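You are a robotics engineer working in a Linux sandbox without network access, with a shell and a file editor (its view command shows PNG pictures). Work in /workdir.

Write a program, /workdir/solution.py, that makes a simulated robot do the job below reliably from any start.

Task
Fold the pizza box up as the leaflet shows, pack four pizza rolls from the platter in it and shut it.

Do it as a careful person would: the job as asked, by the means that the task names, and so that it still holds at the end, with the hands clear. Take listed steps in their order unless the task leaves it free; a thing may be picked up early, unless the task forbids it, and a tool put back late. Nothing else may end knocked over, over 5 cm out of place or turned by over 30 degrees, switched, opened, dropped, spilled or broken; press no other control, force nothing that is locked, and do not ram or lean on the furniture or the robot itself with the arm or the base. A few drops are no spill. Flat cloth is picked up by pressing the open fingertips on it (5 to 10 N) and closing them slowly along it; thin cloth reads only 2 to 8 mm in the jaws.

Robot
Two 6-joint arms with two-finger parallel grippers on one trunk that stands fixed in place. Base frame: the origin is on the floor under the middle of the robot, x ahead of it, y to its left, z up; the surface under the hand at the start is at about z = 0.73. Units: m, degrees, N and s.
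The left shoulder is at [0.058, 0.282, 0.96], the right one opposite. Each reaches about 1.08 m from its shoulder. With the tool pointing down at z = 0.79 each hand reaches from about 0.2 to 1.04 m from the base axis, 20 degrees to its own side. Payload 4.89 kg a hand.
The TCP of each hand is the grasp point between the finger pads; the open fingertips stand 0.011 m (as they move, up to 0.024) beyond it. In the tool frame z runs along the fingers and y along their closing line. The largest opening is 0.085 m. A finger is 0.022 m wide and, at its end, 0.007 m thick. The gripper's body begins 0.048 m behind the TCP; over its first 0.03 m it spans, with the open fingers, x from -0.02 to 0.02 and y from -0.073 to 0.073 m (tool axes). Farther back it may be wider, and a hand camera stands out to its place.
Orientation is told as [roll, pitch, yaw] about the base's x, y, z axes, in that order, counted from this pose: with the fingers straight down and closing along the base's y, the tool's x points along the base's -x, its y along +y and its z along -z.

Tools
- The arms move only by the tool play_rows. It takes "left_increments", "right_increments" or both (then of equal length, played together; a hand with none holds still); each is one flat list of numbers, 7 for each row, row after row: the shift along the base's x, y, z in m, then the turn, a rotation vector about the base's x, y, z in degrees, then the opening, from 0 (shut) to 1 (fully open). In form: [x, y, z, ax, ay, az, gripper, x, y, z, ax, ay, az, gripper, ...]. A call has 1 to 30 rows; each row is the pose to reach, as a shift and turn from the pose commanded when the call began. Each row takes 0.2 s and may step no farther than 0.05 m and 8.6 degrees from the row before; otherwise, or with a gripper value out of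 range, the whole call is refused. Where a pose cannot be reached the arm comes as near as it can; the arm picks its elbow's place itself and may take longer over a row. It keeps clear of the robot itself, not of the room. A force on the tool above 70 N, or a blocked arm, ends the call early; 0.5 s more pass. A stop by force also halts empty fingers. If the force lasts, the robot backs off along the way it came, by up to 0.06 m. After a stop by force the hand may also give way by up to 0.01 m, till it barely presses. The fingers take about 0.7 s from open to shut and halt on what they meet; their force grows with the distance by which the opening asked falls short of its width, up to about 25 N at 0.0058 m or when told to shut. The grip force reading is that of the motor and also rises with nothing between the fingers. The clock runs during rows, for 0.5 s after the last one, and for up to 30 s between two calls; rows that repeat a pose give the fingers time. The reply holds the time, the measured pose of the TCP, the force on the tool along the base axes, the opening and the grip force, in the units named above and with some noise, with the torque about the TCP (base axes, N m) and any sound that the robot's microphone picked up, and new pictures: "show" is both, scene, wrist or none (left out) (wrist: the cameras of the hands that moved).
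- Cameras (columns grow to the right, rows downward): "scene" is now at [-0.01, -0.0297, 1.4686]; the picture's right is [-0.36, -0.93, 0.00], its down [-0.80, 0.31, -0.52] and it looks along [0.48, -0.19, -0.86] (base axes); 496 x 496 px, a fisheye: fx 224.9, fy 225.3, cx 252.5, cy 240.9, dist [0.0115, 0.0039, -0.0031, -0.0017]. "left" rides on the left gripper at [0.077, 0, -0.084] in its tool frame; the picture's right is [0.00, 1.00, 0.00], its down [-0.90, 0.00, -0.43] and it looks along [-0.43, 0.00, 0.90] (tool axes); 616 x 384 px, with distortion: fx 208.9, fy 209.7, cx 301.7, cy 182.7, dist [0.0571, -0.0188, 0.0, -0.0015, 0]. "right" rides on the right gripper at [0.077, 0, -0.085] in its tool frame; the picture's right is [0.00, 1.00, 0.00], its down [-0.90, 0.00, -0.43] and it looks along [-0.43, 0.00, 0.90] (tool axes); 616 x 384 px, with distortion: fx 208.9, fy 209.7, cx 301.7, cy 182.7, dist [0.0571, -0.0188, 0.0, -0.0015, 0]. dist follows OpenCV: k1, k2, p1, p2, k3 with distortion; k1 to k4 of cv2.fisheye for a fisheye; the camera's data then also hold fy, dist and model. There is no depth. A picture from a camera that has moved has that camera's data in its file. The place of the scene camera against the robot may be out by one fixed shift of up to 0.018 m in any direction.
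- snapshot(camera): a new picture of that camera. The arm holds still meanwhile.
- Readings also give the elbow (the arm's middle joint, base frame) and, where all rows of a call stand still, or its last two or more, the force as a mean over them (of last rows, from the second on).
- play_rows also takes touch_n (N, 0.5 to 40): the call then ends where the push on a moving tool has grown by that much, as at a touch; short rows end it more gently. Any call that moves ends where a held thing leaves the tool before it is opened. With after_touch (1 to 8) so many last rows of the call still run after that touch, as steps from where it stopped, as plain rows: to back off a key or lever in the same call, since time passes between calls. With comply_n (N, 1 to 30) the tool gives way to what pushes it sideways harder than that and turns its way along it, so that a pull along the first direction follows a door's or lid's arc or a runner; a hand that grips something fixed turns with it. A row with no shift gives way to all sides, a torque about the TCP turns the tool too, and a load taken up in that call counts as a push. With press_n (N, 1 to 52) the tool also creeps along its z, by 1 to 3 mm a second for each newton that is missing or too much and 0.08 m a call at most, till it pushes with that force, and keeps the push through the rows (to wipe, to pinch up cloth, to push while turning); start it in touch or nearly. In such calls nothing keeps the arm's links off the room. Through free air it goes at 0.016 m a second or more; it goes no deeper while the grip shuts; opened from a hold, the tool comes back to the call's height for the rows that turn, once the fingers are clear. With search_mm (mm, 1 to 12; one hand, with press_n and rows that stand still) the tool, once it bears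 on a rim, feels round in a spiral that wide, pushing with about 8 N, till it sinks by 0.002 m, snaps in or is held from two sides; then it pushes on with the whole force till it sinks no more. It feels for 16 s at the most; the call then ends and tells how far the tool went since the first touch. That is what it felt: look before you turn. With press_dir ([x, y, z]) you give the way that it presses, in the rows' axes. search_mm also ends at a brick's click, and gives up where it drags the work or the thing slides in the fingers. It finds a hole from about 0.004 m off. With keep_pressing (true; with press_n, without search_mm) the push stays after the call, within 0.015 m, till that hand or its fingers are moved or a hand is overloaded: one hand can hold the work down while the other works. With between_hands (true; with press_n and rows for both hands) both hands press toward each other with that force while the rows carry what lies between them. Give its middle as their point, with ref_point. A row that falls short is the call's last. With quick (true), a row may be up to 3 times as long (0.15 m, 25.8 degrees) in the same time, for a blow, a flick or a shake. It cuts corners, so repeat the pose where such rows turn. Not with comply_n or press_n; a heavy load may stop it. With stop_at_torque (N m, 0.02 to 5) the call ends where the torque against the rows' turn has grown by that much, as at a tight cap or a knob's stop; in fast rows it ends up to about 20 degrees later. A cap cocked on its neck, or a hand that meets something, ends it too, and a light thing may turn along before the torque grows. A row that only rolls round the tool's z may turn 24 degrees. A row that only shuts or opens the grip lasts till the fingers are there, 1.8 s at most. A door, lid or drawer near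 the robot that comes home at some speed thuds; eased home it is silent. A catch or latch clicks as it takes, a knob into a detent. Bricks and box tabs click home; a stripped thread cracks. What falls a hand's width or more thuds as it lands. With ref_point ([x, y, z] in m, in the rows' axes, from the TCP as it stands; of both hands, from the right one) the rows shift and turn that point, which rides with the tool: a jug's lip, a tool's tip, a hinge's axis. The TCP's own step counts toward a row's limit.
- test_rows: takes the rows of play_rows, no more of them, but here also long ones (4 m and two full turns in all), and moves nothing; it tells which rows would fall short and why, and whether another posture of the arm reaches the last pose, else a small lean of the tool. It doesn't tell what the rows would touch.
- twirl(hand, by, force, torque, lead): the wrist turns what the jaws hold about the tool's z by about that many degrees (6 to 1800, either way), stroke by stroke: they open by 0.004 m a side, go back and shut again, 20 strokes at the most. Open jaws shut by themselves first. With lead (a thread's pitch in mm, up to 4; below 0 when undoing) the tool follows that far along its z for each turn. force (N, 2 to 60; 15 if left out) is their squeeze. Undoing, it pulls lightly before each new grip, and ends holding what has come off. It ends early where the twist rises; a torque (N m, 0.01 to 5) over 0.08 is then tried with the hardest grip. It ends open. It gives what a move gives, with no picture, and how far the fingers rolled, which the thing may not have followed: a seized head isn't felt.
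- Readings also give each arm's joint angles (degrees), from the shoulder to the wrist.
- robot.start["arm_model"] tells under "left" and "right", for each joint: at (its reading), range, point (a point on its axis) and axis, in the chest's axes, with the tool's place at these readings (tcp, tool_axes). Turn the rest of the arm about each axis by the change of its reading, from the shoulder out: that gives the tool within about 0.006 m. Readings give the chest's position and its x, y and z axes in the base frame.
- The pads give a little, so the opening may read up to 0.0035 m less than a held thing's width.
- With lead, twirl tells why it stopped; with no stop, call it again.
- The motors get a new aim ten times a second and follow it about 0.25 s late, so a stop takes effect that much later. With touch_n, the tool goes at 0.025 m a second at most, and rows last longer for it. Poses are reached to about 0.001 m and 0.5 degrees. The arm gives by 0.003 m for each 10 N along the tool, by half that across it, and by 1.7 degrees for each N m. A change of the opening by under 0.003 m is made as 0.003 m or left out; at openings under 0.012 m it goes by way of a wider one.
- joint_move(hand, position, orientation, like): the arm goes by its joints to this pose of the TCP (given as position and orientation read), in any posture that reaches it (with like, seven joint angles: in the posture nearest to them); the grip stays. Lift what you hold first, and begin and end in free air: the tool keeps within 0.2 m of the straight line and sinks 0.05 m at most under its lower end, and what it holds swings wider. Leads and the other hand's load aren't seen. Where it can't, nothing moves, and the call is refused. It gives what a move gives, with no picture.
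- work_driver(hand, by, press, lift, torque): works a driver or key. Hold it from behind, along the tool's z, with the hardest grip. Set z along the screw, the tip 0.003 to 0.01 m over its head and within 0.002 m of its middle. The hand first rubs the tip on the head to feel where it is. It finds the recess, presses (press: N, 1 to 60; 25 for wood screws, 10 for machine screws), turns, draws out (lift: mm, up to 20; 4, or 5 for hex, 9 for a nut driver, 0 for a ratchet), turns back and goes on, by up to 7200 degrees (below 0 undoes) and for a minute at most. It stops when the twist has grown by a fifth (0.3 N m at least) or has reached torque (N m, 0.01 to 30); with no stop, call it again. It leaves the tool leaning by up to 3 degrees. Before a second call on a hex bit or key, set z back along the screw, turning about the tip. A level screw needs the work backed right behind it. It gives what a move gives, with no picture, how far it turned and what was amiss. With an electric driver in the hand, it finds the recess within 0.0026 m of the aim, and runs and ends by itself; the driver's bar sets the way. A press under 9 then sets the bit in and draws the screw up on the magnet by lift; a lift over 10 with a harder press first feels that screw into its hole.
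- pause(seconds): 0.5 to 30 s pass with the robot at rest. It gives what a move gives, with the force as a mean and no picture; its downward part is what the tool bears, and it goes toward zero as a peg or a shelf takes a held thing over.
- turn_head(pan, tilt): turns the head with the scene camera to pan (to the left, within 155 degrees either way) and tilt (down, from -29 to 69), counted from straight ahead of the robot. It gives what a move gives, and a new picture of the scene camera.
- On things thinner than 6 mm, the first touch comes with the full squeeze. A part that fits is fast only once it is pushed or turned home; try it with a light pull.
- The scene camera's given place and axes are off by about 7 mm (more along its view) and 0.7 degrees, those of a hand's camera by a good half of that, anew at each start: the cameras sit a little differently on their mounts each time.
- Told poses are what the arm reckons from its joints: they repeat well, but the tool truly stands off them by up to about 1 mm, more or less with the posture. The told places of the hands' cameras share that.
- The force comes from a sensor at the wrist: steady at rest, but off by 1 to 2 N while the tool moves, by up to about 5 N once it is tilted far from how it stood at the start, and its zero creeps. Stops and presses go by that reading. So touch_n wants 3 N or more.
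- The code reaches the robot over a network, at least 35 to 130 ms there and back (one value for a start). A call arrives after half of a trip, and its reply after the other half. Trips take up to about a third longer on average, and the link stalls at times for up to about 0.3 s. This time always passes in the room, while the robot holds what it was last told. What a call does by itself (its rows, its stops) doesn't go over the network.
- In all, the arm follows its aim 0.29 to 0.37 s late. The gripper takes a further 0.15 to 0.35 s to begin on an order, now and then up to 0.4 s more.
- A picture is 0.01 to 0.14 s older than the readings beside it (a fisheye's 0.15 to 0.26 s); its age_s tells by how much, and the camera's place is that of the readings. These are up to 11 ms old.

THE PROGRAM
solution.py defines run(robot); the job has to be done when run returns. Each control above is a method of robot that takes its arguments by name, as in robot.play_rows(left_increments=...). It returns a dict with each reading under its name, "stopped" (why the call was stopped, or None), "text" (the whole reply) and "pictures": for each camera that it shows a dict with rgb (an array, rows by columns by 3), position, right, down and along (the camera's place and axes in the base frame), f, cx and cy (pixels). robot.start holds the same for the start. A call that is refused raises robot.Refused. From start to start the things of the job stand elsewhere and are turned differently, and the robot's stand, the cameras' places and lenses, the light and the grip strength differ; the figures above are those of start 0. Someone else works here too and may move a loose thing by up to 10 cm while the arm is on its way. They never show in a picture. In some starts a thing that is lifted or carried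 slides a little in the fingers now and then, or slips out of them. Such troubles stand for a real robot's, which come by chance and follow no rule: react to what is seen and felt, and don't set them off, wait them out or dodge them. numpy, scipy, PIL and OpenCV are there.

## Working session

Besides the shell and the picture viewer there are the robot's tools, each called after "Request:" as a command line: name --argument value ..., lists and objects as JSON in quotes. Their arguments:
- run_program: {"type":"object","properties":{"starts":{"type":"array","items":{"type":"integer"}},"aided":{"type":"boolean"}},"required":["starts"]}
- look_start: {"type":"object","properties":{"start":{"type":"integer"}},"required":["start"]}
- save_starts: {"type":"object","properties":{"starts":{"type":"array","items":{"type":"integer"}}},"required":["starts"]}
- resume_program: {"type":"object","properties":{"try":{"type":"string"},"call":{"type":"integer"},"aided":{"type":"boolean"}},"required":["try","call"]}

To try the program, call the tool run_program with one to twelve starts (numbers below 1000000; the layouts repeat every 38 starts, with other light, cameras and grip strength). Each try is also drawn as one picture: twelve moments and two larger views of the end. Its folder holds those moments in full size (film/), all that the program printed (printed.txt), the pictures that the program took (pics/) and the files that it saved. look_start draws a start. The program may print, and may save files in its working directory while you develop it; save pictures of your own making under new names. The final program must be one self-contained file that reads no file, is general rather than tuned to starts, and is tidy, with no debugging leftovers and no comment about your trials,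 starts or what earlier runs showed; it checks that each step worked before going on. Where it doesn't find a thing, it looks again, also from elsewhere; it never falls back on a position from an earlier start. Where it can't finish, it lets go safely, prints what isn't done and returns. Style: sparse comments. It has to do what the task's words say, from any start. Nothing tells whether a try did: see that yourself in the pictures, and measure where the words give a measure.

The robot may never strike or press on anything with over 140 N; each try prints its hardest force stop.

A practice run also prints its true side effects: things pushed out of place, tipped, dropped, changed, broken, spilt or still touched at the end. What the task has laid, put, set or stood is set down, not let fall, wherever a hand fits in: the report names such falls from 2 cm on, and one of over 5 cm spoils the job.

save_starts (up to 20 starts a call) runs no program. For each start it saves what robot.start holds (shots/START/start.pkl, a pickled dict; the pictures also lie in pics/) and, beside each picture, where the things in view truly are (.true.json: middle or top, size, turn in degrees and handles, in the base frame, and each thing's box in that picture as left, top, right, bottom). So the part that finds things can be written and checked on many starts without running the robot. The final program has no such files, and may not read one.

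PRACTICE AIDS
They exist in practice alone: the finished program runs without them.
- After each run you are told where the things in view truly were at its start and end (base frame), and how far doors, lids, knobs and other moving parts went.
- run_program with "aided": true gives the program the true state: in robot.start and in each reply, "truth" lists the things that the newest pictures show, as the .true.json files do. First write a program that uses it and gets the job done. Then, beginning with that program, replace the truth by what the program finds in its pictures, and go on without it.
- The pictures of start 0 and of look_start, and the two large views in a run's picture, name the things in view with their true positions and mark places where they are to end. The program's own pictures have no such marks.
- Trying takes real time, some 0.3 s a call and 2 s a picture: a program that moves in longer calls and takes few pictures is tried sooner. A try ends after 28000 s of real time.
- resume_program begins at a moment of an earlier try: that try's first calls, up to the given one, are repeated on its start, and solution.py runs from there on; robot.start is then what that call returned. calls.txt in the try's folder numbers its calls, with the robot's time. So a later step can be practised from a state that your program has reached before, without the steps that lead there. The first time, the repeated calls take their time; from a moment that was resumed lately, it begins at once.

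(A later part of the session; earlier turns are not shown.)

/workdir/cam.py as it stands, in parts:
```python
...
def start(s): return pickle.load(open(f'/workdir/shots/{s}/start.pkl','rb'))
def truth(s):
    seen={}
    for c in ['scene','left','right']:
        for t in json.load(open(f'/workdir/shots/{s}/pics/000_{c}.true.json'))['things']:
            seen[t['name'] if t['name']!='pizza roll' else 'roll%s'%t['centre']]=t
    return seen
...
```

```bash
cd /workdir && tail -n +96 tmp/exp020.py | sed -n '/^def run/,$p'; echo -------; sed -n '/^def run/,$p' tmp/exp030.py; echo ------; for r in 016 018 019 021 024 025 026 029 032; do echo "=== $r"; sed -n '/^def run/,$p' runs/${r}_start25/solution.py; done
```

```text
def run(robot):
    b=Bot(robot); b.frame_truth('left')
    h=L; R=O(0)
    K=('FW','WT','IW','LFE','RFE','LS','RS')
    f=lambda lean,Y,z,g:hinged(b,0.0915,-90,0,R,lean,-Y,z,g,-1)
    def arc(psi,rho=0.042):
        Y=0.002+rho*S(psi); z=0.053+rho*C(psi); lam=np.interp(psi,[50,90,120,150],[40,25,10,0])
        return f(lam,Y,z,(Y+0.0025)/C(lam))
    b.go(left=[f(40,-0.05,0.15,0.046),f(40,-0.05,0.085,0.046)],v=0.03)
    b.go(left=[f(40,-0.01,0.09,0.046),arc(50)],v=0.012,hold=1,show='wrist'); b.rep('50',only=K)
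    for p0,p1 in ((50,90),(90,120),(120,150)):
        b.go(left=[arc(p) for p in np.linspace(p0,p1,6)[1:]],v=0.012,hold=2,show='wrist'); b.rep(str(p1),only=K)
    for g in (0.018,0.012,0.0):
        b.go(left=hinged(b,0.0915,-90,0,R,0,-(max(g,0.0098)/2-0.002),0.016,g,0),hold=5,show='wrist'); b.rep('g%g'%g,only=K); print(b.last['left_finger_force'])
    b.go(left=b.grip(h,0.05),hold=5,show='wrist'); b.rep('open',only=K)
    b.go(left=b.up(h,0.08),hold=1,show='wrist'); b.rep('up',only=K)
-------
def run(robot):
    b=Bot(robot); b.frame_truth('scene')
    K=('BW','LID','LW','RW','FL')
    for c,(sx,sy) in zip([(0.892,0.054)],((1,-1),)):
        R=b.B@O(-90+45*sx*sy)
        P=lambda z,g:(np.array([c[0],c[1],z+ext(0.05)]),R,g)
        b.go(left=[P(0.83,0.07),P(0.76,0.07),P(0.742,0.07),P(0.742,0.07)]+[P(0.742,0.047)]*4); print(b.last['left_finger_gap'],b.last['left_finger_force'])
        Q=lambda z,g:(b.o+b.B@[sx*0.033,sy*0.033+0.003,z+ext(0.05)],R,g)
        b.go(left=[P(0.81,0.047),Q(0.08,0.047),Q(0.025,0.047),Q(0.0115,0.047)],hold=2); b.rep('placed')
        b.go(left=[Q(0.0115,0.06)]*3+[Q(0.1,0.06)])
    b.frame_truth('left')
    blk=lambda y,z:b.P([0,y,z],O(-90,rx=25),0.05,x=-0.011)
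    b.go(left=[blk(-0.11,0.1),blk(-0.105,0.02),blk(-0.094,0.02)],show='wrist'); b.rep('block')
    q=lambda p:corner(b,-1,90,[-0.07,0.0915+0.205*C(p),0.205*S(p)],55)
    b.go(right=[corner(b,-1,90,[-0.07,0.30,0.2],55),q(45)])
    b.go(right=[q(p) for p in range(50,91,5)]+[wing(b,-1,90,be,0.03,s=0.15,fw=-0.012*(90-be)/35) for be in range(90,54,-5)],hold=1,show='both'); b.rep('55',only=K)
    b.go(left=[blk(-0.11,0.02),blk(-0.11,0.1)],show='both'); b.rep('unblock',only=K)
    b.go(left=[wing(b,1,-90,55,0.10,0.0,s=0.22),wing(b,1,-90,55,0.05,0.04,s=0.15),wing(b,1,-90,55,0.03,0.0,s=0.15,fw=-0.012)],hold=1,show='both'); b.rep('left',only=K)
    def both(ps,**k): b.go(left=[wing(b,1,-90,*p) for p in ps],right=[wing(b,-1,90,*p) for p in ps],v=0.008,hold=2,show='both',**k)
    both([(55,0.03,0,0.15,-0.012),(55,-0.001,0,0.15,-0.012)]); b.rep('wings',only=K)
    both([(be,-0.001,0,0.15,-0.012+(55-be)*0.0008) for be in range(52,39,-3)]); b.rep('40',only=K)
    both([(be,-0.001,0,0.15,0.002) for be in range(38,19,-3)]); b.rep('20',only=K)
    both([(20,0.02,0,0.15,0.002)]); b.rep('out',only=K)
    both([(20,0.03,0.06,0.15,0.002)]); b.rep('off',only=K)
------
=== 016
def run(robot):
    b=Bot(robot); b.frame_truth()
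    hold(b,Rr,[-0.015,0.05],O(90,rx=-20))
    side(b,L,0,-0.03,O(-90),150)
    away(b,Rr,0.1); b.frame_truth()
    hold(b,L,[0.005,-0.035],O(-90,rx=20))
    side(b,Rr,180,-0.045,O(90),150)
    b.frame_truth()
    ear(b,Rr,-1,1,O(90,rx=-5),150)
    ear(b,Rr,1,1,O(90,rx=-5),150)
    away(b,L,-0.1); b.frame_truth()
    hold(b,Rr,[0,0.035],O(90,rx=-20))
    ear(b,L,-1,-1,O(-90,rx=5),147)
    ear(b,L,1,-1,O(-90,rx=5),147)
    b.go(left=b.P([0,-0.1,0.13],O(-90),0.085),show='wrist'); b.rep()
=== 018
def run(robot):
    b=Bot(robot); b.frame_truth('left')
    h=L; R=O(0); g=0.05
    H=0.1445; Ln=0.055
    f=lambda lean,u,z:hinged(b,H,-90,0,R,lean,u,z,g)
    b.go(left=b.P([0,-0.16,0.12],O(0),0.05))
    r=Ln-0.007
    b.go(**{h:[f(4,Ln+0.007,0.11),f(4,Ln+0.007,0.008),f(4,Ln+0.007,0.004),f(4,Ln+0.007,0.0002),f(4,Ln+0.007,0.0002)]+[f(4,u,0.0002) for u in np.linspace(Ln+0.005,r,6)]},hold=1); b.rep('in')
    K=('FW','WT','IW')
    for t0,t1 in ((0,15),(15,30),(30,45),(45,60)):
        b.go(**{h:[f(4+t*0.25,r*C(t),0.0002+(r+0.002)*S(t)) for t in range(t0+5,t1+1,5)]},hold=2,show='wrist'); b.rep('lifted%d'%t1,only=K)
    b.go(**{h:[f(20,0.06,0.05),f(20,0.06,0.008)]},v=0.02,hold=1,show='wrist'); b.rep('released',only=K)
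    on=lambda t,lean,rho=0.036:f(lean,rho*C(t)+0.0015*S(t),0.0015+rho*S(t)-0.0015*C(t))
    for t0,t1 in ((20,70),(70,100),(100,130),(130,160)):
        b.go(**{h:[on(t,max(15,min(35,90-t))) for t in np.linspace(t0,t1,5)]},v=0.015,hold=2,show='wrist'); b.rep('over%d'%t1,only=K)
=== 019
def run(robot):
    b=Bot(robot); b.frame_truth('left')
    h=L; R=O(0); g=0.05
    K=('FW','WT','IW','LFE','RFE','LS','RS')
    H=0.1445
    f=lambda lean,u,z,g=0.05,pad=1:hinged(b,H,-90,0,R,lean,u,z,g,pad)
    on=lambda t,lean,rho=0.036:f(lean,rho*C(t)+0.0015*S(t),0.0015+rho*S(t)-0.0015*C(t))
    b.wait(2)
    b.go(**{h:[on(t,max(0,15*(t-90)/70)) for t in np.linspace(160,70,8)]},v=0.015,hold=2,show='wrist'); b.rep('back',only=K)
    b.go(**{h:[f(0,0,0.035,0.03,0),f(0,0,0.035,0.0,0)]},v=0.015,hold=5,show='wrist'); b.rep('pinched',only=K)
    q=lambda a,lean,g=0.0:hinged(b,0.0915,-90,0,R,lean,0.053*C(a)+0.0335*S(lean),0.0015+0.053*S(a)+0.0335*C(lean),g,0)
    b.go(**{h:[q(a,-a/3) for a in np.linspace(5,45,9)]},v=0.015,hold=2,show='wrist'); b.rep('45',only=K)
    b.go(**{h:[q(a,-15) for a in np.linspace(50,90,9)]},v=0.015,hold=2,show='wrist'); b.rep('90',only=K)
    b.wait(2)
    b.go(**{h:[q(a,-15) for a in np.linspace(85,60,4)]+[q(60,-15,0.085)]*4},v=0.015,hold=2,show='wrist'); b.rep('rel',only=K)
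    b.go(**{h:[b.up(h,0.05)]},v=0.015,hold=2,show='wrist'); b.rep('up',only=K)
=== 021
def run(robot):
    b=Bot(robot); b.frame_truth('left')
    K=('BW','LID','LW','RW','FL')
    b.go(right=[b.up(Rr,0.12)])
    b.go(right=b.P([0,0.30,0.13],O(90),0.05),left=b.P([0,0.0,0.13],O(-90,rx=20),0.05))
    hold(b,L,[0,0.17],O(-90,rx=20))
    fold(b,Rr,0.082,180,-0.25,O(90),0.042,105,K,1)
    fold(b,Rr,0.082,0,0.25,O(90),0.042,105,K,1)
    b.go(right=b.P([0,0.32,0.12],O(0),0.05))
    fold(b,Rr,0.3155,90,0,O(0),0.0425,170,K)
=== 024
def run(robot):
    b=Bot(robot); b.frame_truth('scene')
    K=('BW','LID','LW','RW','FL')
    b.go(right=b.P([0.1,0.25,0.12],O(90),0.05),left=b.P([0,0.1,0.13],O(-90,rx=20),0.05))
    hold(b,L,[0,0.18],O(-90,rx=20),d=0.014)
    fold(b,Rr,0.082,0,0.24,O(90),0.042,105,K,1)
    b.go(left=[b.up(L,0.1),b.P([0,-0.05,0.14],O(-90,rx=20),0.05)]); b.frame_truth('scene')
    hold(b,L,[0,-0.03],O(-90,rx=20),d=0.004)
    # pinch flap, raise
    def q(psi,lean,g):
        c=np.array([0,0.0915+0.224*C(psi),0.0015+0.224*S(psi)])
        ph=90+lean
        return b.P(c+0.022*np.array([0,C(ph),S(ph)]),O(0,rx=lean),g)
    b.go(right=[b.P([0,0.313,0.12],O(0,rx=6),0.04),q(0,6,0.04)]+[q(0,6,0)]*5,show='wrist'); b.rep('pinched',only=K)
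    b.go(right=[q(p,6+p*0.5,0) for p in range(5,61,5)],hold=2,show='wrist'); b.rep('60',only=K)
    b.go(right=[q(p,36,0) for p in range(55,34,-5)]+[q(35,36,0.05)]*4,hold=2,show='wrist'); b.rep('rel',only=K)
    b.go(right=b.up(Rr,0.06),left=b.up(L,0.1),hold=2,show='wrist'); b.rep('rel',only=K)
=== 025
def run(robot):
    b=Bot(robot); b.frame_truth('scene')
    K=('BW','LID','LW','RW','FL')
    hold(b,L,[0,-0.04],O(-90,rx=30),d=0.004)
    g=0.03
    f=lambda lean,u,z:hinged(b,0.0915,90,0,O(0),lean,u,z,g)
    def q(psi,r=0.2235,lean=35): return f(lean,r*C(psi)-0.015*S(lean),0.0015+r*S(psi)-0.015*C(lean))
    b.go(right=[f(35,0.24,0.12),q(9,0.24),q(9,0.228),q(9)],hold=2,show='wrist'); b.rep('at',only=K)
    b.go(right=[q(p) for p in range(12,61,4)],hold=2,show='wrist'); b.rep('60',only=K)
    b.go(right=[f(35,0.205*C(p),0.205*S(p)) for p in range(60,91,5)],hold=2,show='wrist'); b.rep('90',only=K)
    b.go(right=[f(35,-0.152*C(be),0.0527+0.152*S(be)) for be in range(85,49,-5)],hold=4,show='both'); b.rep('130',only=K)
    b.wait(2)
    b.go(right=[f(35,-0.152*C(be),0.0527+0.152*S(be)) for be in range(55,91,5)]+[f(35,0.215*C(p),0.215*S(p)) for p in range(85,44,-5)],hold=2,show='both'); b.rep('rest',only=K)
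    b.go(right=f(35,0.2,0.25),left=b.up(L,0.12),show='both'); b.rep('rest',only=K)
=== 026
def run(robot):
    b=Bot(robot); b.frame_truth('scene')
    K=('BW','LID','LW','RW','FL')
    press(b,L,[0,-0.04],O(-90,rx=30),20)
    g=0.085
    f=lambda lean,u,z:hinged(b,0.0915,90,0,O(0),lean,u,z,g)
    def q(psi,r=0.2245,lean=35): return f(lean,r*C(psi)-0.015*S(lean),0.0015+r*S(psi)-0.015*C(lean))
    b.go(right=[f(35,0.24,0.12),q(9,0.24),q(9,0.228),q(9)],hold=2,show='wrist'); b.rep('at',only=K)
    b.go(right=[q(p) for p in range(12,61,4)],hold=2,show='wrist'); b.rep('60',only=K)
    b.go(right=[f(35,0.205*C(p),0.205*S(p)) for p in range(60,91,5)],hold=2,show='wrist'); b.rep('90',only=K)
    b.go(right=[f(35,-0.152*C(be),0.0527+0.152*S(be)) for be in range(85,49,-5)],hold=4,show='both'); b.rep('130',only=K)
    b.wait(2)
    b.go(right=[f(35,-0.152*C(be),0.0527+0.152*S(be)) for be in range(55,91,5)]+[f(35,0.215*C(p),0.215*S(p)) for p in range(85,44,-5)],hold=2,show='both'); b.rep('rest',only=K)
    unpress(b,L)
    b.go(right=f(35,0.2,0.25),show='both'); b.rep('rest',only=K)
=== 029
def run(robot):
    b=Bot(robot); b.frame_truth('scene')
    K=('BW','LID','LW','RW','FL')
    b.go(left=(np.array([0.82,0.1,0.95]),rpy([0,0,-124]),0.075),show='wrist')
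    rolls=[np.array(t['centre']) for t in b.last['truth'] if t['name']=='pizza roll']
    for c,(sx,sy) in zip(rolls,((1,1),(-1,1),(-1,-1),(1,-1))):
        R=b.B@O(-90+45*sx*sy)
        P=lambda z,g:(np.array([c[0],c[1],z+ext(0.05)]),R,g)
        b.go(left=[P(0.83,0.07),P(0.76,0.07),P(0.742,0.07),P(0.742,0.07)]+[P(0.742,0.047)]*4); print(b.last['left_finger_gap'],b.last['left_finger_force'])
        Q=lambda z,g:(b.o+b.B@[sx*0.033,sy*0.033+0.003,z+ext(0.05)],R,g)
        b.go(left=[P(0.81,0.047),Q(0.08,0.047),Q(0.025,0.047),Q(0.0115,0.047)],hold=2); b.rep('placed')
        b.go(left=[Q(0.0115,0.06)]*3+[Q(0.1,0.06)])
    b.frame_truth('left')
    b.go(left=[b.P([0,-0.088,0.09],O(0),0.04),b.P([0,-0.088,0.035],O(0),0.04)]+[b.P([0,-0.088,0.035],O(0),0.0)]*4,show='wrist'); b.rep('pinch')
=== 032
def run(robot):
    b=Bot(robot); b.frame_truth('scene')
    K=('BW','LID','LW','RW','FL')
    for c,(sx,sy) in zip([(0.892,0.054)],((1,-1),)):
        R=b.B@O(-90+45*sx*sy)
        P=lambda z,g:(np.array([c[0],c[1],z+ext(0.05)]),R,g)
        b.go(left=[P(0.83,0.07),P(0.76,0.07),P(0.742,0.07),P(0.742,0.07)]+[P(0.742,0.047)]*4); print(b.last['left_finger_gap'],b.last['left_finger_force'])
        Q=lambda z,g:(b.o+b.B@[sx*0.033,sy*0.033+0.003,z+ext(0.05)],R,g)
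        b.go(left=[P(0.81,0.047),Q(0.08,0.047),Q(0.025,0.047),Q(0.0115,0.047)],hold=2); b.rep('placed')
        b.go(left=[Q(0.0115,0.06)]*3+[Q(0.1,0.06)])
    b.frame_truth('left')
    blk=lambda y,z:b.P([0,y,z],O(-90,rx=25),0.05,x=-0.011)
    b.go(left=[blk(-0.11,0.1),blk(-0.105,0.02),blk(-0.094,0.02)],show='wrist'); b.rep('block')
    q=lambda p:corner(b,-1,90,[-0.07,0.0915+0.205*C(p),0.205*S(p)],55)
    b.go(right=[corner(b,-1,90,[-0.07,0.30,0.2],55),q(45)])
    b.go(right=[q(p) for p in range(50,91,5)]+[wing(b,-1,90,be,0.03,s=0.15,fw=-0.004*(90-be)/35) for be in range(90,54,-5)],hold=1,show='both'); b.rep('55',only=K)
    b.go(left=[blk(-0.11,0.02),blk(-0.11,0.1)],show='both'); b.rep('unblock',only=K)
    b.go(left=[wing(b,1,-90,55,0.10,0.0,s=0.22),wing(b,1,-90,55,0.05,0.04,s=0.15),wing(b,1,-90,55,0.03,0.0,s=0.15,fw=-0.004)],hold=1,show='both'); b.rep('left',only=K)
    def both(ps,**k): b.go(left=[wing(b,1,-90,*p) for p in ps],right=[wing(b,-1,90,*p) for p in ps],v=0.008,hold=2,show='both',**k)
    both([(55,0.03,0,0.15,-0.004),(55,-0.001,0,0.15,-0.004)]); b.rep('wings',only=K)
    both([(be,-0.001,0,0.15,-0.004) for be in range(52,39,-3)]); b.rep('40',only=K)
    both([(be,-0.001,0,0.15,-0.004) for be in range(38,19,-3)]); b.rep('20',only=K)
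    both([(20,0.02,0,0.15,-0.004)]); b.rep('out',only=K)
    both([(20,0.03,0.06,0.15,-0.004)]); b.rep('off',only=K)
    b.frame_truth()
    b.go(right=b.P([-0.03,0.2,0.2],O(90),0.05))
    g=0.04
    def fl(beta,e,n=0):
        R=O(0,rx=32-beta)
        return b.P(lidpt(beta,0.1745+e-g*C(32),0,n),R,g,y=np.sign(O(0)[1,1])*g/2)
    b.go(left=[fl(22,0.02,0.05),fl(22,0.02,0.002)],hold=1,show='both'); b.rep('at',only=K)
    b.go(left=[fl(22,-0.006,0)],v=0.008,hold=2,show='both'); b.rep('in',only=K)
    for b0,b1 in ((22,15),(15,9)):
        b.go(left=[fl(be,-0.006) for be in np.linspace(b0,b1,5)],v=0.008,hold=2,show='both'); b.rep('down',only=K)
    b.go(left=[fl(9,0.02),fl(9,0.02,0.04)],v=0.01,hold=1,show='both'); b.rep('off',only=K)
    P=lambda z:b.P([0,-0.055,z],O(-90),0.06)
    b.go(left=[P(0.12),P(0.085)])
    for z in (0.066,0.058,0.054,0.051):
        b.go(left=P(z),v=0.004,hold=2,show='wrist'); b.rep('press',only=K)
    b.go(left=P(0.15),hold=2,show='both'); b.rep('off',only=K)
    b.wait(10); b.rep('later',cam='left')
```

View /workdir/start0/pics/000_scene.png

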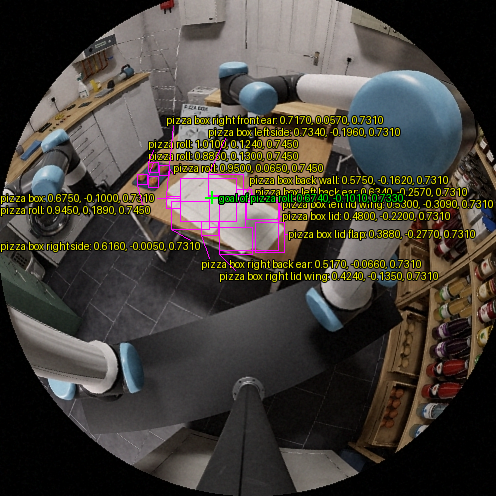

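```bash
cd /workdir && python3 -c "
import cam,numpy as np
from PIL import Image
ims=[]
for s in (0,1,12,25):
    st=cam.start(s)
    row=np.zeros((496,496+616*2,3),np.uint8)
    row[:,:496]=st['pictures']['scene']['rgb']; row[:384,496:496+616]=st['pictures']['left']['rgb'][::-1,::-1]; row[:384,496+616:]=st['pictures']['right']['rgb'][::-1,::-1]
    ims.append(row[:400])
Image.fromarray(np.vstack(ims)).save('tmp/a.png')
st=cam.start(25)
print([k for k in st])
print({k:v for k,v in st['pictures']['left'].items() if k!='rgb'})
print(st['text'][:3000])
print(st['arm_model'])
"; cat runs/016_start25/printed.txt | cut -c1-230 | head -60
```

```text
['stopped', 'text', 't', 'left_position', 'left_orientation', 'left_wrist_force', 'left_wrist_torque', 'left_finger_gap', 'left_finger_force', 'left_joint angles', 'left_elbow', 'right_position', 'right_orientation', 'right_wrist_force', 'right_wrist_torque', 'right_finger_gap', 'right_finger_force', 'right_joint angles', 'right_elbow', 'chest position', 'chest axes', 'head pan, tilt', 'pictures', 'arm_model']
{'position': array([0.5569, 0.2855, 1.0816]), 'right': array([ 1.9e-03,  1.0e+00, -1.0e-04]), 'down': array([ 0.902 , -0.0017,  0.4318]), 'along': array([ 0.4318, -0.001 , -0.902 ]), 'f': 208.9, 'cx': 301.7, 'cy': 182.7, 'fy': 209.7, 'dist': array([ 0.0571, -0.0188,  0.    , -0.0015,  0.    ]), 'model': 'radial', 'age_s': 0.04}
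t: 0.0
left_position: [0.6335, 0.2861, 0.9983]
left_orientation: [0.0, -0.1, 0.0]
left_wrist_force: [0.0, 0.0, 0.0]
left_wrist_torque: [0.0, 0.0, 0.0]
left_finger_gap: 0.0852
left_finger_force: 0.0
left_joint angles: [0.0, 14.2, 0.0, 95.5, 109.7, 90.0, 0.0]
left_elbow: [0.1642, 0.4129, 1.3721]
right_position: [0.6087, -0.2623, 0.9971]
right_orientation: [0.0, -0.1, 0.0]
right_wrist_force: [0.0, 0.0, 0.0]
right_wrist_torque: [0.0, 0.0, 0.0]
right_finger_gap: 0.0852
right_finger_force: 0.0
right_joint angles: [2.5, 11.9, 0.0, 98.6, 110.5, 90.0, 2.5]
right_elbow: [0.147, -0.409, 1.3761]
chest position: [0.0001, -0.0, 0.9598]
chest axes: [[1.0, -0.0002, 0.0], [0.0002, 1.0, 0.0], [0.0, 0.0, 1.0]]
head pan, tilt: [-12.4, 57.6]
{'left': {'at': [-0.02, 14.16, 0.0, 95.51, 109.73, 90.01, -0.05], 'range': [[-170.0, 170.0], [-95.0, 112.0], [0.0, 0.0], [2.0, 164.0], [-66.0, 273.0], [-170.0, 170.0], [-175.0, 175.0]], 'point': [[0.06, 0.42, 0.0], [0.06, 0.282, 0.0], [0.06, 0.282, 0.0], [0.164, 0.413, 0.4121], [0.5331, 0.4131, 0.2801], [0.5331, 0.2861, 0.2801], [0.6332, 0.2862, 0.1802]], 'axis': [[0.0, 0.0, -1.0], [-0.0003, 1.0, 0.0], [0.0, 0.0, 0.0], [-0.0003, 1.0, 0.0], [0.0003, -1.0, 0.0], [1.0, 0.0003, 0.0011], [-0.0011, -0.0001, 1.0]], 'slides': [False, False, False, False, False, False, False], 'tcp': [0.6334, 0.2862, 0.0382], 'tool_axes': [[-1.0, 0.0005, -0.0011], [0.0005, 1.0, 0.0001], [0.0011, 0.0001, -1.0]]}, 'right': {'at': [2.47, 11.88, 0.0, 98.57, 110.52, 90.0, 2.48], 'range': [[-170.0, 170.0], [-95.0, 112.0], [0.0, 0.0], [2.0, 164.0], [-66.0, 273.0], [-170.0, 170.0], [-175.0, 175.0]], 'point': [[0.06, -0.42, 0.0], [0.0541, -0.2821, 0.0], [0.0541, -0.2821, 0.0], [0.1471, -0.4092, 0.4159], [0.5141, -0.3934, 0.2789], [0.5086, -0.2665, 0.2789], [0.6086, -0.2622, 0.179]], 'axis':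 [[0.0, 0.0, 1.0], [-0.0431, 0.9991, 0.0], [0.0, 0.0, 0.0], [-0.0431, 0.9991, 0.0], [0.0431, -0.9991, 0.0], [-0.9991, -0.0431, -0.0011], [0.0011, 0.0001, -1.0]], 'slides': [False, False, False, False, False, False, False], 'tcp': [0.6088, -0.2622, 0.037], 'tool_axes': [[-1.0, 0.0002, -0.0011], [0.0002, 1.0, 0.0001], [0.0011, 0.0001, -1.0]]}}
#2 in t11 L(109.9 -30.0 2.1) F(12.1 -1.9 3.1) g52.0 R(-16.4 49.6 6.3) F(1.8 1.9 32.7) g52.8
#3 lifted t14 L(97.1 -30.9 48.9) F(9.5 -2.1 4.3) g51.6 R(-17.1 49.6 6.3) F(0.5 2.5 32.4) g52.8 box(-2 -1 1 yaw-1 tilt0) RS=44
#4 over t20 L(31.5 -29.7 27.8) F(4.0 -0.0 10.5) g51.2 R(-17.1 49.4 6.3) F(1.1 1.6 32.3) g52.4 box(-2 -0 1 yaw-1 tilt0) RS=139 RFE=-8 RBE=-8
#6 rest t28 L(82.1 -29.7 111.9) F(0.2 0.2 -0.1) g50.4 R(-17.1 49.4 6.6) F(0.8 2.0 33.0) g52.8 box(-2 -0 1 yaw-1 tilt0) RS=81
  STOP stopped in row 3 (right hand): the held thing left the tool; the comma
#9 in t36 L(4.0 -35.6 6.7) F(4.9 0.9 29.9) g52.8 R(-109.1 45.6 3.7) F(-11.4 0.8 1.0) g51.6
#10 lifted t39 L(4.1 -35.5 6.7) F(5.4 1.0 29.8) g52.8 R(-96.2 45.4 50.5) F(-7.4 1.2 2.3) g51.2 box(2 1 1 yaw-0 tilt0) LS=46 RS=81
#11 over t45 L(4.0 -35.7 6.6) F(4.2 1.2 29.0) g52.4 R(-32.9 44.5 28.2) F(-2.7 2.8 10.0) g50.8 box(2 1 1 yaw-0 tilt0) LS=138 LBE=-6 RS=81 LFE=-6
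#13 rest t53 L(3.9 -35.7 6.7) F(4.7 1.0 30.2) g52.8 R(-81.4 44.5 112.1) F(0.4 -0.4 0.2) g50.0 box(1 0 1 yaw-0 tilt0) RS=81 LS=80
#14 ear130 t57 L(2.6 -36.1 6.6) F(5.8 2.0 30.8) g52.4 R(-90.9 74.3 22.4) F(0.5 0.2 0.9) g70.0 box(-0 -0 1 yaw0 tilt0) LBE=129 LS=84 RS=81
#15 squeezed t59 L(2.5 -36.2 6.6) F(5.5 1.8 30.8) g52.4 R(-77.3 62.7 21.5) F(-0.1 -0.4 0.8) g22.8 box(-0 -0 1 yaw0 tilt0) LBE=152 LS=89 RS=81
#17 rest t64 L(2.4 -36.3 6.6) F(4.9 1.3 30.5) g52.4 R(-78.6 110.6 109.8) F(0.4 -0.1 0.5) g70.0 box(-0 -0 1 yaw0 tilt0) LBE=88 RS=81 LS=79
#18 ear130 t69 L(2.4 -36.2 6.6) F(4.9 1.5 30.5) g52.4 R(90.6 75.1 21.5) F(-0.5 0.6 0.9) g70.4 box(-0 -0 1 yaw0 tilt0) RBE=128 RS=84 LS=79 LBE=88
#19 squeezed t71 L(2.3 -36.2 6.6) F(4.8 1.6 30.7) g52.4 R(76.5 62.5 21.5) F(0.6 0.5 0.2) g25.2 box(-0 -0 1 yaw0 tilt0) RBE=149 RS=88 LS=79 LBE=88
#21 rest t77 L(2.2 -36.3 6.6) F(4.3 1.1 30.2) g52.4 R(78.3 110.9 109.5) F(0.1 -0.3 0.0) g70.4 box(-0 -0 1 yaw0 tilt0) RBE=87 RS=79 LS=79 LBE=88
  STOP stopped in row 3 (left hand): the held thing left the tool; the comman
  SHORT left 0.093 [25.3, 79.2, 0.0, 2.9, 80.5, 81.4, -101.6] ['left hand out of reach, approached as far as the arm can: row 4 (row 4: joint 3 at its end (1 is at the shoulder); short by 0.046 m and 4.0 degrees)']
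#24 ear130 t83 L(-110.9 -105.5 107.0) F(-0.2 -0.3 -0.1) g70.0 R(-1.6 34.1 6.5) F(4.0 2.6 35.5) g53.2 box(-0 -0 1 yaw-0 tilt0) LBE=88 RBE=87 LS=79 RS=79
  SHORT left 0.093 [25.8, 69.4, 0.0, 21.6, 89.5, 81.5, -101.1] []
#25 squeezed t85 L(-95.5 -93.5 107.5) F(-0.1 0.0 -0.5) g27.6 R(-1.6 34.0 6.5) F(3.0 2.4 36.4) g53.2 box(-0 -0 1 yaw-0 tilt0) LBE=88 RBE=87 LS=79 RS=79
  SHORT left 0.073 [22.8, 75.2, 0.0, 1.3, 75.0, 81.5, -104.0] ['left hand out of reach, approached as far as the arm can: row 7 (row 7: joint 3 at its end (1 is at the shoulder); short by 0.023 m and 0.0 degrees)']
#27 rest t90 L(-96.6 -142.1 172.8) F(-0.1 0.5 -0.2) g70.4 R(-1.6 34.0 6.5) F(2.8 2.8 35.7) g53.2 box(-0 -0 1 yaw-0 tilt0) LBE=88 RBE=87 LS=79 RS=79
  SHORT left 0.073 [22.4, 41.8, 0.0, 79.6, 119.7, 81.6, -104.5] []
#28 ear130 t95 L(72.7 -105.5 85.2) F(0.3 0.5 0.0) g70.4 R(-1.6 34.0 6.5) F(3.5 2.0 36.2) g53.2 box(-0 -0 1 yaw-0 tilt0) LBE=88 RBE=87 LS=79 RS=79
  SHORT left 0.072 [23.5, 43.1, 0.0, 76.1, 117.8, 81.5, -103.3] []
#29 squeezed t97 L(57.4 -93.5 84.7) F(0.1 -0.2 -0.1) g28.0 R(-1.6 34.0 6.5) F(3.6 2.0 36.3) g53.2 box(-0 -0 1 yaw-0 tilt0) LBE=88 RBE=87 LS=79 RS=79
  SHORT left 0.073 [19.8, 38.4, 0.0, 71.4, 108.0, 81.7, -106.9] []
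#31 rest t103 L(60.8 -141.8 173.1) F(-0.3 0.2 -0.1) g70.4 R(-1.6 33.8 6.5) F(2.6 2.0 35.8) g53.2 box(-0 -0 1 yaw-0 tilt0) LBE=88 RBE=87 LS=79 RS=79
  SHORT left 0.072 [23.8, 49.4, 0.0, 49.7, 98.9, 86.4, -103.0] []
#32  t105 L(-17.7 -130.7 192.7) F(0.0 0.3 -0.3) g85.2 R(-1.6 33.8 6.5) F(2.7 2.1 35.8) g53.2 box(-0 -0 1 yaw-0 tilt0) LBE=88 RBE=87 LS=79 RS=79
```

View /workdir/tmp/a.png

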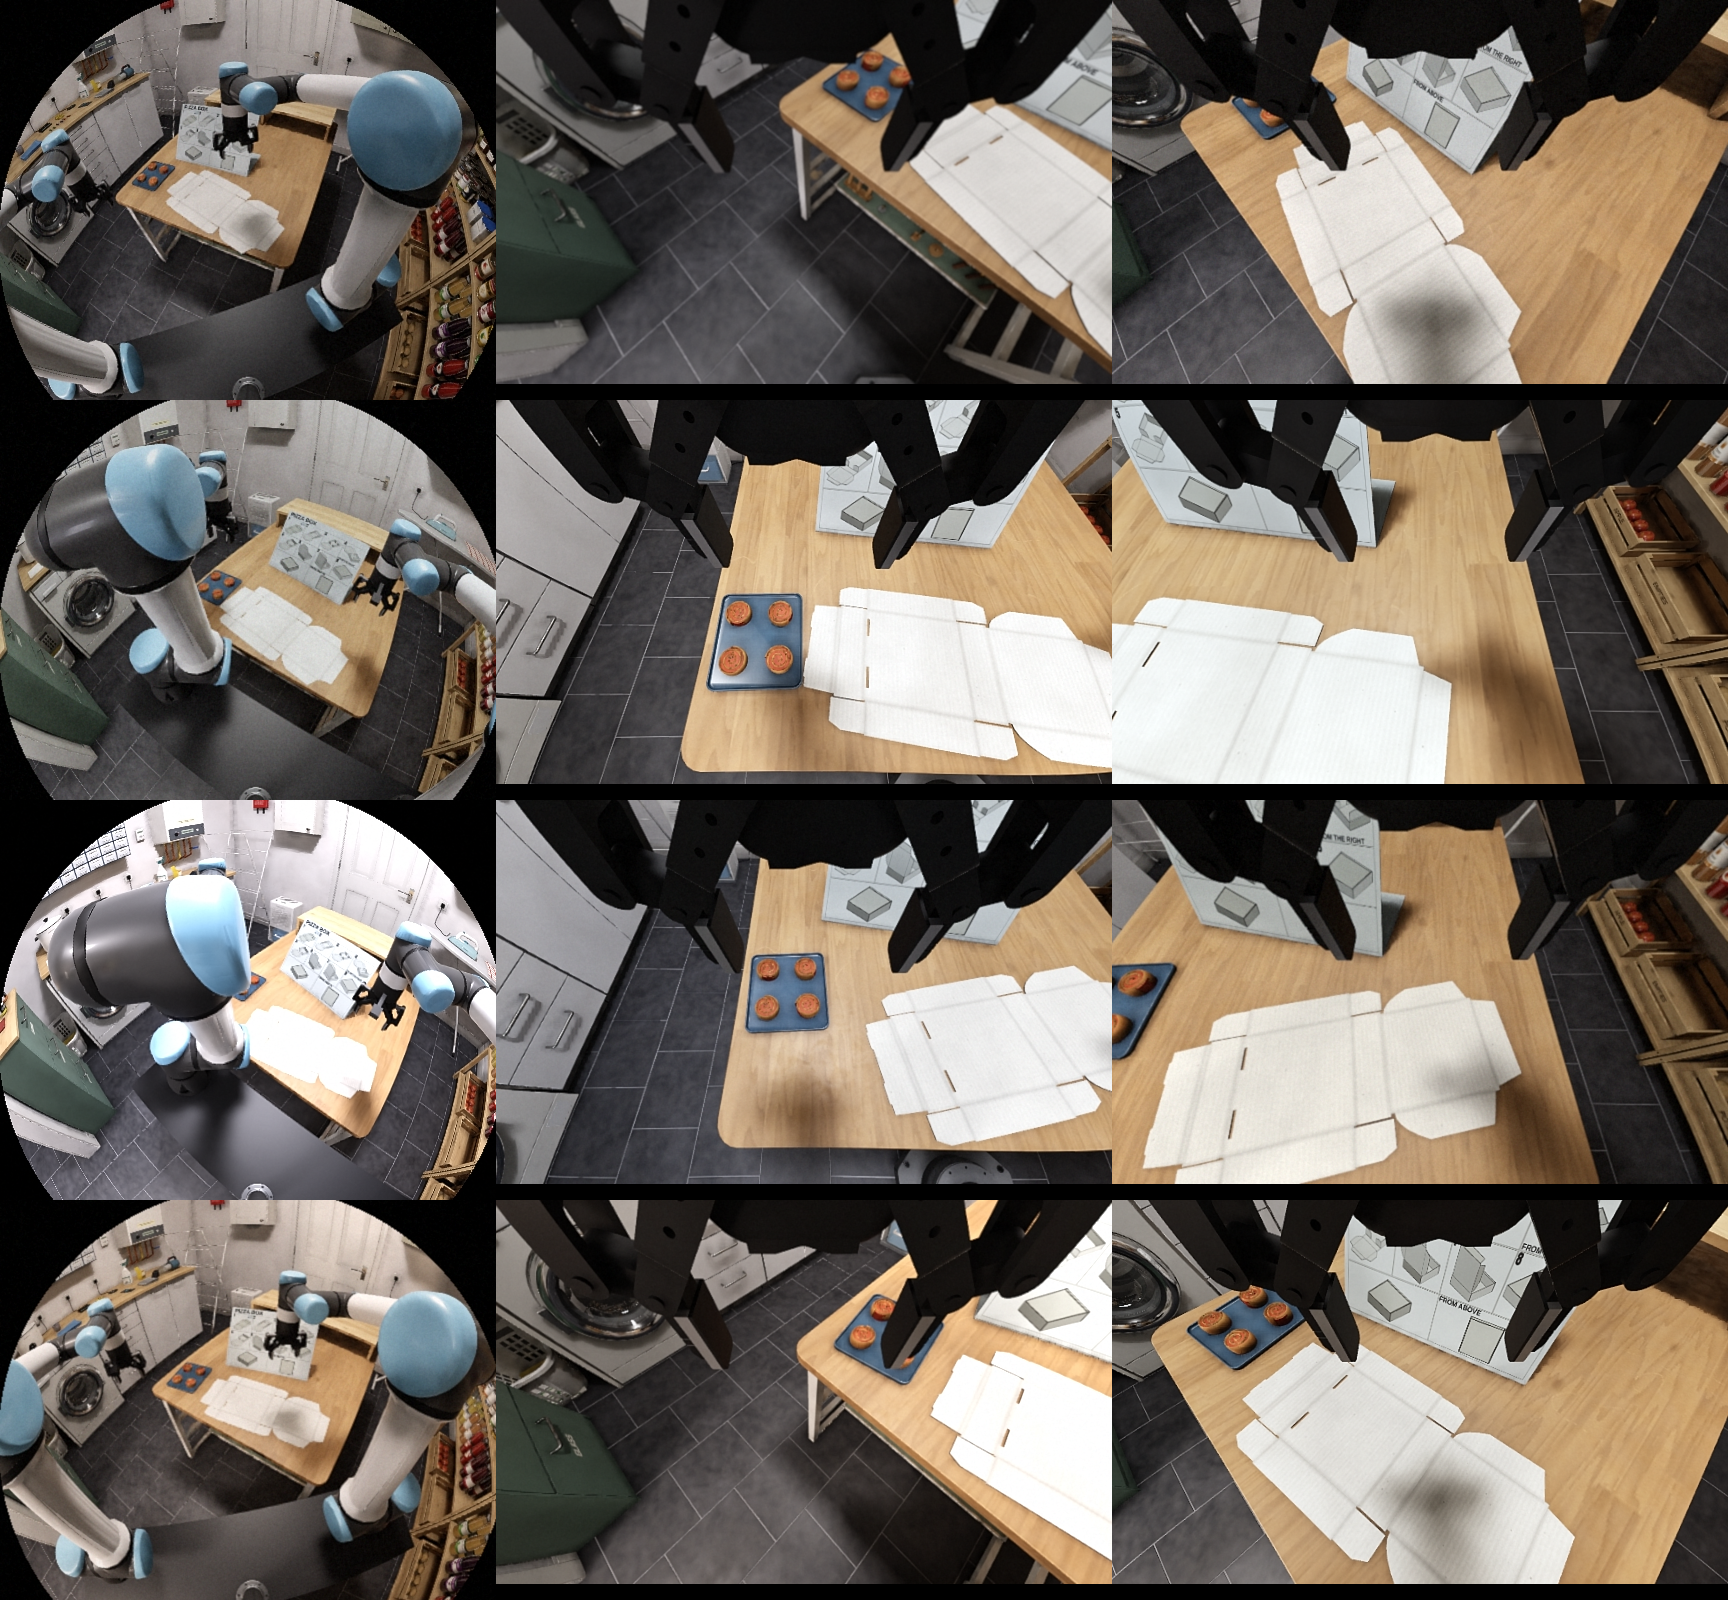

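```bash
cd /workdir && python3 -c "
import cam,numpy as np,json
np.set_printoptions(precision=4,suppress=True,linewidth=200)
T=cam.truth(25)
for k,t in T.items(): print({a:b for a,b in t.items() if a not in ('box',)})
print()
for s in range(38):
    T=cam.truth(s); b=T['pizza box']; st=cam.start(s)
    rolls=[t for k,t in T.items() if k.startswith('roll')]
    pl=[t for k,t in T.items() if 'platter' in k]; lf=[t for k,t in T.items() if 'leaflet' in k]
    print(s,b['centre'],b['yaw'],b.get('size'),rolls[0].get('size') if rolls else None,len(rolls),[ (p['centre'],p.get('size')) for p in pl], st['left_position'],st['right_position'],st['chest position'][2])
"; ls runs/030_start25/pics | head -20; ls runs/020_start25/pics | head; ls runs/030_start25
```

```text
{'name': 'pizza box', 'centre': [0.645, -0.137, 0.731], 'size': [0.173, 0.183, 0.003], 'yaw': 144.0, 'tilt': 0, 'foot_top_z': [0.73, 0.733]}
{'name': 'pizza roll', 'centre': [0.817, 0.108, 0.745], 'size': [0.054, 0.054, 0.022], 'yaw': 124.0, 'tilt': 0, 'foot_top_z': [0.734, 0.756]}
{'name': 'pizza box inside', 'top': [0.644, -0.138, 0.733], 'size': [0.146, 0.146], 'yaw': 144.0}
{'name': 'pizza roll', 'centre': [0.866, 0.176, 0.745], 'size': [0.054, 0.054, 0.022], 'yaw': 54.0, 'tilt': 0, 'foot_top_z': [0.734, 0.756]}
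{'name': 'pizza roll', 'centre': [0.941, 0.122, 0.745], 'size': [0.054, 0.054, 0.022], 'yaw': -166.0, 'tilt': 0, 'foot_top_z': [0.734, 0.756]}
{'name': 'pizza roll', 'centre': [0.892, 0.054, 0.745], 'size': [0.054, 0.054, 0.022], 'yaw': -96.0, 'tilt': 0, 'foot_top_z': [0.734, 0.756]}
{'name': 'pizza box back wall', 'centre': [0.576, -0.231, 0.731], 'moves': 'turns', 'axis': [-0.81, 0.59, 0.0], 'pivot': [0.591, -0.21, 0.731], 'now': -0.0, 'shut_open': [90.0, 0.0]}
{'name': 'pizza box left back ear', 'centre': [0.667, -0.297, 0.731], 'handles': [[0.645, -0.309, 0.731]], 'moves': 'turns', 'axis': [-0.81, 0.59, 0.0], 'pivot': [0.684, -0.274, 0.731], 'now': 0.0, 'shut_open': [90.0, 0.0]}
{'name': 'pizza box lid', 'centre': [0.51, -0.322, 0.731], 'moves': 'turns', 'axis': [-0.81, 0.59, 0.0], 'pivot': [0.561, -0.252, 0.731], 'now': 0.0, 'shut_open': [90.0, 0.0]}
{'name': 'pizza box left lid wing', 'centre': [0.59, -0.385, 0.731], 'handles': [[0.595, -0.403, 0.731]], 'moves': 'turns', 'axis': [-0.59, -0.81, 0.0], 'pivot': [0.576, -0.37, 0.731], 'now': 0.0, 'shut_open': [90.0, 0.0]}
{'name': 'pizza box left side', 'centre': [0.736, -0.203, 0.731], 'moves': 'turns', 'axis': [-0.59, -0.81, 0.0], 'pivot': [0.715, -0.188, 0.731], 'now': 0.0, 'shut_open': [90.0, 0.0]}
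{'name': 'pizza box right back ear', 'centre': [0.486, -0.165, 0.731], 'handles': [[0.476, -0.185, 0.731]], 'moves': 'turns', 'axis': [-0.81, 0.59, 0.0], 'pivot': [0.502, -0.141, 0.731], 'now': 0.0, 'shut_open': [90.0, 0.0]}
{'name': 'pizza box right lid wing', 'centre': [0.426, -0.264, 0.731], 'handles': [[0.406, -0.265, 0.731]], 'moves': 'turns', 'axis': [0.59, 0.81, 0.0], 'pivot': [0.444, -0.273, 0.731], 'now': 0.0, 'shut_open': [90.0, 0.0]}
{'name': 'pizza box right side', 'centre': [0.555, -0.07, 0.731], 'moves': 'turns', 'axis': [0.59, 0.81, 0.0], 'pivot': [0.575, -0.085, 0.731], 'now': 0.0, 'shut_open': [90.0, 0.0]}
{'name': 'pizza box lid flap', 'centre': [0.446, -0.408, 0.731], 'handles': [[0.438, -0.42, 0.731]], 'moves': 'turns', 'axis': [-0.81, 0.59, 0.0], 'pivot': [0.459, -0.391, 0.731], 'now': 0.0, 'shut_open': [90.0, 0.0]}
{'name': 'pizza box leaflet', 'centre': [0.91, -0.307, 0.863], 'size': [0.42, 0.193, 0.265], 'yaw': -118.0, 'tilt': 0, 'foot_top_z': [0.73, 0.995]}

0 [0.675, -0.1, 0.731] 122.0 [0.173, 0.183, 0.003] [0.054, 0.054, 0.022] 4 [] [0.5506, 0.2783, 0.9868] [0.5764, -0.2137, 1.0134] 0.9601
1 [0.491, 0.332, 0.731] 172.0 [0.173, 0.183, 0.003] [0.054, 0.054, 0.022] 4 [([0.528, 0.628, 0.735], [0.17, 0.19, 0.01])] [0.4924, 0.5336, 1.0496] [0.561, 0.0011, 0.9706] 0.96
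2 [0.796, -0.133, 0.731] 118.0 [0.173, 0.183, 0.003] [0.054, 0.054, 0.022] 4 [] [0.6901, 0.2686, 1.0454] [0.5769, -0.1716, 0.9645] 0.96
3 [0.664, -0.061, 0.731] 112.0 [0.173, 0.183, 0.003] [0.054, 0.054, 0.022] 4 [] [0.5981, 0.3949, 0.9993] [0.5407, -0.1454, 1.0069] 0.96
4 [0.703, -0.099, 0.731] 124.0 [0.173, 0.183, 0.003] [0.054, 0.054, 0.022] 4 [] [0.5642, 0.2595, 0.9658] [0.5332, -0.1726, 0.9808] 0.9601
5 [0.491, 0.242, 0.731] -170.0 [0.173, 0.183, 0.003] [0.054, 0.054, 0.022] 4 [([0.513, 0.624, 0.735], [0.17, 0.19, 0.01])] [0.4805, 0.5067, 0.9715] [0.4695, 0.0675, 0.973] 0.9601
6 [0.686, -0.208, 0.731] 139.0 [0.173, 0.183, 0.003] [0.054, 0.054, 0.022] 4 [] [0.6237, 0.2154, 1.0167] [0.548, -0.2468, 0.9985] 0.9599
7 [0.75, -0.082, 0.731] 119.0 [0.173, 0.183, 0.003] [0.054, 0.054, 0.022] 4 [] [0.6471, 0.3053, 1.036] [0.5455, -0.2476, 1.0554] 0.9599
8 [0.627, -0.113, 0.731] 120.0 [0.173, 0.183, 0.003] [0.054, 0.054, 0.022] 4 [] [0.5277, 0.1886, 1.0141] [0.6915, -0.2652, 1.0034] 0.9599
9 [0.699, -0.061, 0.731] 171.0 [0.173, 0.183, 0.003] [0.054, 0.054, 0.022] 4 [] [0.5565, 0.3357, 0.9847] [0.5891, -0.1774, 1.0663] 0.9601
10 [0.742, -0.091, 0.731] 116.0 [0.173, 0.183, 0.003] [0.054, 0.054, 0.022] 4 [] [0.5516, 0.2741, 0.9919] [0.5473, -0.1197, 1.0278] 0.9599
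11 [0.69, -0.25, 0.731] 142.0 [0.173, 0.183, 0.003] [0.054, 0.054, 0.022] 4 [([0.835, 0.037, 0.735], [0.17, 0.19, 0.01])] [0.6929, 0.273, 0.972] [0.5935, -0.3026, 1.0258] 0.96
12 [0.435, 0.255, 0.731] -169.0 [0.173, 0.183, 0.003] [0.054, 0.054, 0.022] 4 [([0.555, 0.628, 0.735], [0.17, 0.19, 0.01])] [0.4085, 0.5739, 1.0499] [0.4728, 0.0411, 1.0136] 0.9599
13 [0.632, -0.299, 0.731] 123.0 [0.173, 0.183, 0.003] [0.054, 0.054, 0.022] 4 [] [0.5512, 0.1043, 1.0073] [0.5106, -0.3124, 1.0009] 0.96
14 [0.648, -0.134, 0.731] 96.0 [0.173, 0.183, 0.003] [0.054, 0.054, 0.022] 4 [] [0.5443, 0.3061, 1.0161] [0.6566, -0.2743, 1.0671] 0.96
15 [0.676, -0.042, 0.731] 155.0 [0.173, 0.183, 0.003] [0.054, 0.054, 0.022] 4 [] [0.549, 0.4217, 1.0623] [0.5811, -0.1619, 0.9828] 0.9599
16 [0.668, -0.235, 0.731] 120.0 [0.173, 0.183, 0.003] [0.054, 0.054, 0.022] 4 [] [0.6664, 0.2688, 1.057] [0.5229, -0.2932, 1.0655] 0.96
17 [0.605, -0.105, 0.731] 154.0 [0.173, 0.183, 0.003] [0.054, 0.054, 0.022] 4 [] [0.5697, 0.2623, 1.0501] [0.6128, -0.2354, 1.0094] 0.9601
18 [0.638, -0.167, 0.731] 107.0 [0.173, 0.183, 0.003] [0.054, 0.054, 0.022] 4 [] [0.6815, 0.229, 1.0306] [0.6812, -0.3946, 1.0663] 0.9601
19 [0.689, -0.18, 0.731] 133.0 [0.173, 0.183, 0.003] [0.054, 0.054, 0.022] 4 [] [0.6421, 0.2515, 1.0685] [0.6354, -0.2616, 1.0243] 0.9602
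20 [0.699, -0.051, 0.731] 121.0 [0.173, 0.183, 0.003] [0.054, 0.054, 0.022] 4 [] [0.6626, 0.4025, 1.01] [0.5349, -0.1681, 1.0082] 0.9598
21 [0.651, -0.195, 0.731] 142.0 [0.173, 0.183, 0.003] [0.054, 0.054, 0.022] 4 [] [0.5691, 0.2522, 1.0156] [0.6421, -0.2969, 0.9643] 0.96
22 [0.557, 0.33, 0.731] -179.0 [0.173, 0.183, 0.003] [0.054, 0.054, 0.022] 4 [([0.53, 0.66, 0.735], [0.17, 0.19, 0.01])] [0.5289, 0.5802, 1.0377] [0.5547, 0.083, 0.9908] 0.9602
23 [0.676, -0.211, 0.731] 118.0 [0.173, 0.183, 0.003] [0.054, 0.054, 0.022] 4 [] [0.5421, 0.1419, 0.9633] [0.5916, -0.3241, 0.9924] 0.96
24 [0.406, 0.333, 0.731] 179.0 [0.173, 0.183, 0.003] [0.054, 0.054, 0.022] 4 [([0.504, 0.628, 0.735], [0.17, 0.19, 0.01])] [0.3084, 0.7806, 0.9757] [0.5608, 0.0029, 1.0682] 0.9599
25 [0.645, -0.137, 0.731] 144.0 [0.173, 0.183, 0.003] [0.054, 0.054, 0.022] 4 [] [0.6335, 0.2861, 0.9983] [0.6087, -0.2623, 0.9971] 0.9598
26 [0.723, -0.209, 0.731] 127.0 [0.173, 0.183, 0.003] [0.054, 0.054, 0.022] 4 [] [0.6515, 0.1522, 1.0473] [0.6804, -0.3285, 0.9902] 0.96
27 [0.723, -0.153, 0.731] 123.0 [0.173, 0.183, 0.003] [0.054, 0.054, 0.022] 4 [] [0.5313, 0.1785, 0.9783] [0.6528, -0.3134, 1.0598] 0.9601
28 [0.685, -0.147, 0.731] 158.0 [0.173, 0.183, 0.003] [0.054, 0.054, 0.022] 4 [] [0.7108, 0.2901, 0.9872] [0.5725, -0.2496, 1.0727] 0.9599
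29 [0.661, -0.119, 0.731] 146.0 [0.173, 0.183, 0.003] [0.054, 0.054, 0.022] 4 [] [0.6453, 0.3411, 1.0412] [0.5837, -0.2535, 0.9779] 0.9601
30 [0.635, -0.018, 0.731] 104.0 [0.173, 0.183, 0.003] [0.054, 0.054, 0.022] 4 [] [0.6799, 0.3349, 1.0439] [0.523, -0.2015, 0.9839] 0.9599
31 [0.675, -0.244, 0.731] 96.0 [0.173, 0.183, 0.003] [0.054, 0.054, 0.022] 4 [] [0.6902, 0.2359, 0.984] [0.6927, -0.407, 1.0433] 0.9599
32 [0.419, 0.348, 0.731] 180.0 [0.173, 0.183, 0.003] [0.054, 0.054, 0.022] 4 [([0.492, 0.678, 0.735], [0.17, 0.19, 0.01])] [0.3127, 0.785, 1.0343] [0.56, 0.0271, 1.0275] 0.96
33 [0.549, 0.278, 0.731] -169.0 [0.173, 0.183, 0.003] [0.054, 0.054, 0.022] 4 [([0.476, 0.641, 0.735], [0.17, 0.19, 0.01])] [0.35, 0.8964, 1.0521] [0.5607, 0.0034, 1.0562] 0.96
34 [0.588, 0.254, 0.731] -160.0 [0.173, 0.183, 0.003] [0.054, 0.054, 0.022] 4 [] [0.3886, 0.4582, 1.0173] [0.5591, 0.0395, 1.0294] 0.9599
35 [0.608, -0.197, 0.731] 128.0 [0.173, 0.183, 0.003] [0.054, 0.054, 0.022] 4 [] [0.627, 0.1847, 1.0337] [0.5404, -0.3349, 0.9716] 0.9602
36 [0.644, -0.024, 0.731] 147.0 [0.173, 0.183, 0.003] [0.054, 0.054, 0.022] 4 [] [0.487, 0.3497, 1.051] [0.7027, -0.2619, 0.9878] 0.96
37 [0.694, -0.237, 0.731] 120.0 [0.173, 0.183, 0.003] [0.054, 0.054, 0.022] 4 [] [0.5251, 0.1965, 0.9652] [0.5527, -0.2933, 0.998] 0.96
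168_scene.json
168_scene.png
172_left.json
172_left.png
173_left.json
173_left.png
175_right.json
175_right.png
175_scene.json
175_scene.png
176_left.json
176_left.png
176_scene.json
176_scene.png
177_left.json
177_left.png
177_scene.json
177_scene.png
178_left.json
178_left.png
085_left.json
085_left.png
086_left.json
086_left.png
089_left.json
089_left.png
090_left.json
090_left.png
091_left.json
091_left.png
calls.txt
film
film.png
pics
printed.txt
solution.py
```

```bash
cd /workdir && python3 - <<'E'
import glob
from PIL import Image, ImageDraw
fs=[]
for r,idx in (('016',(3,6,8,12)),('020',(0,-1)),('026',(0,-1,-2)),('030',(0,-1,-2))):
    f=[x for x in sorted(glob.glob('runs/%s*/pics/*.png'%r)) if 'scene' not in x and '/000_' not in x]
    fs+=[f[i] for i in idx]
W=Image.new('RGB',(616*3,384*4))
for i,x in enumerate(fs):
    m=Image.open(x).convert('RGB').rotate(180); ImageDraw.Draw(m).text((3,3),x,fill=(255,255,0)); W.paste(m,(616*(i%3),384*(i//3)))
W.save('tmp/b.png')
E
```

```text
(no output)
```

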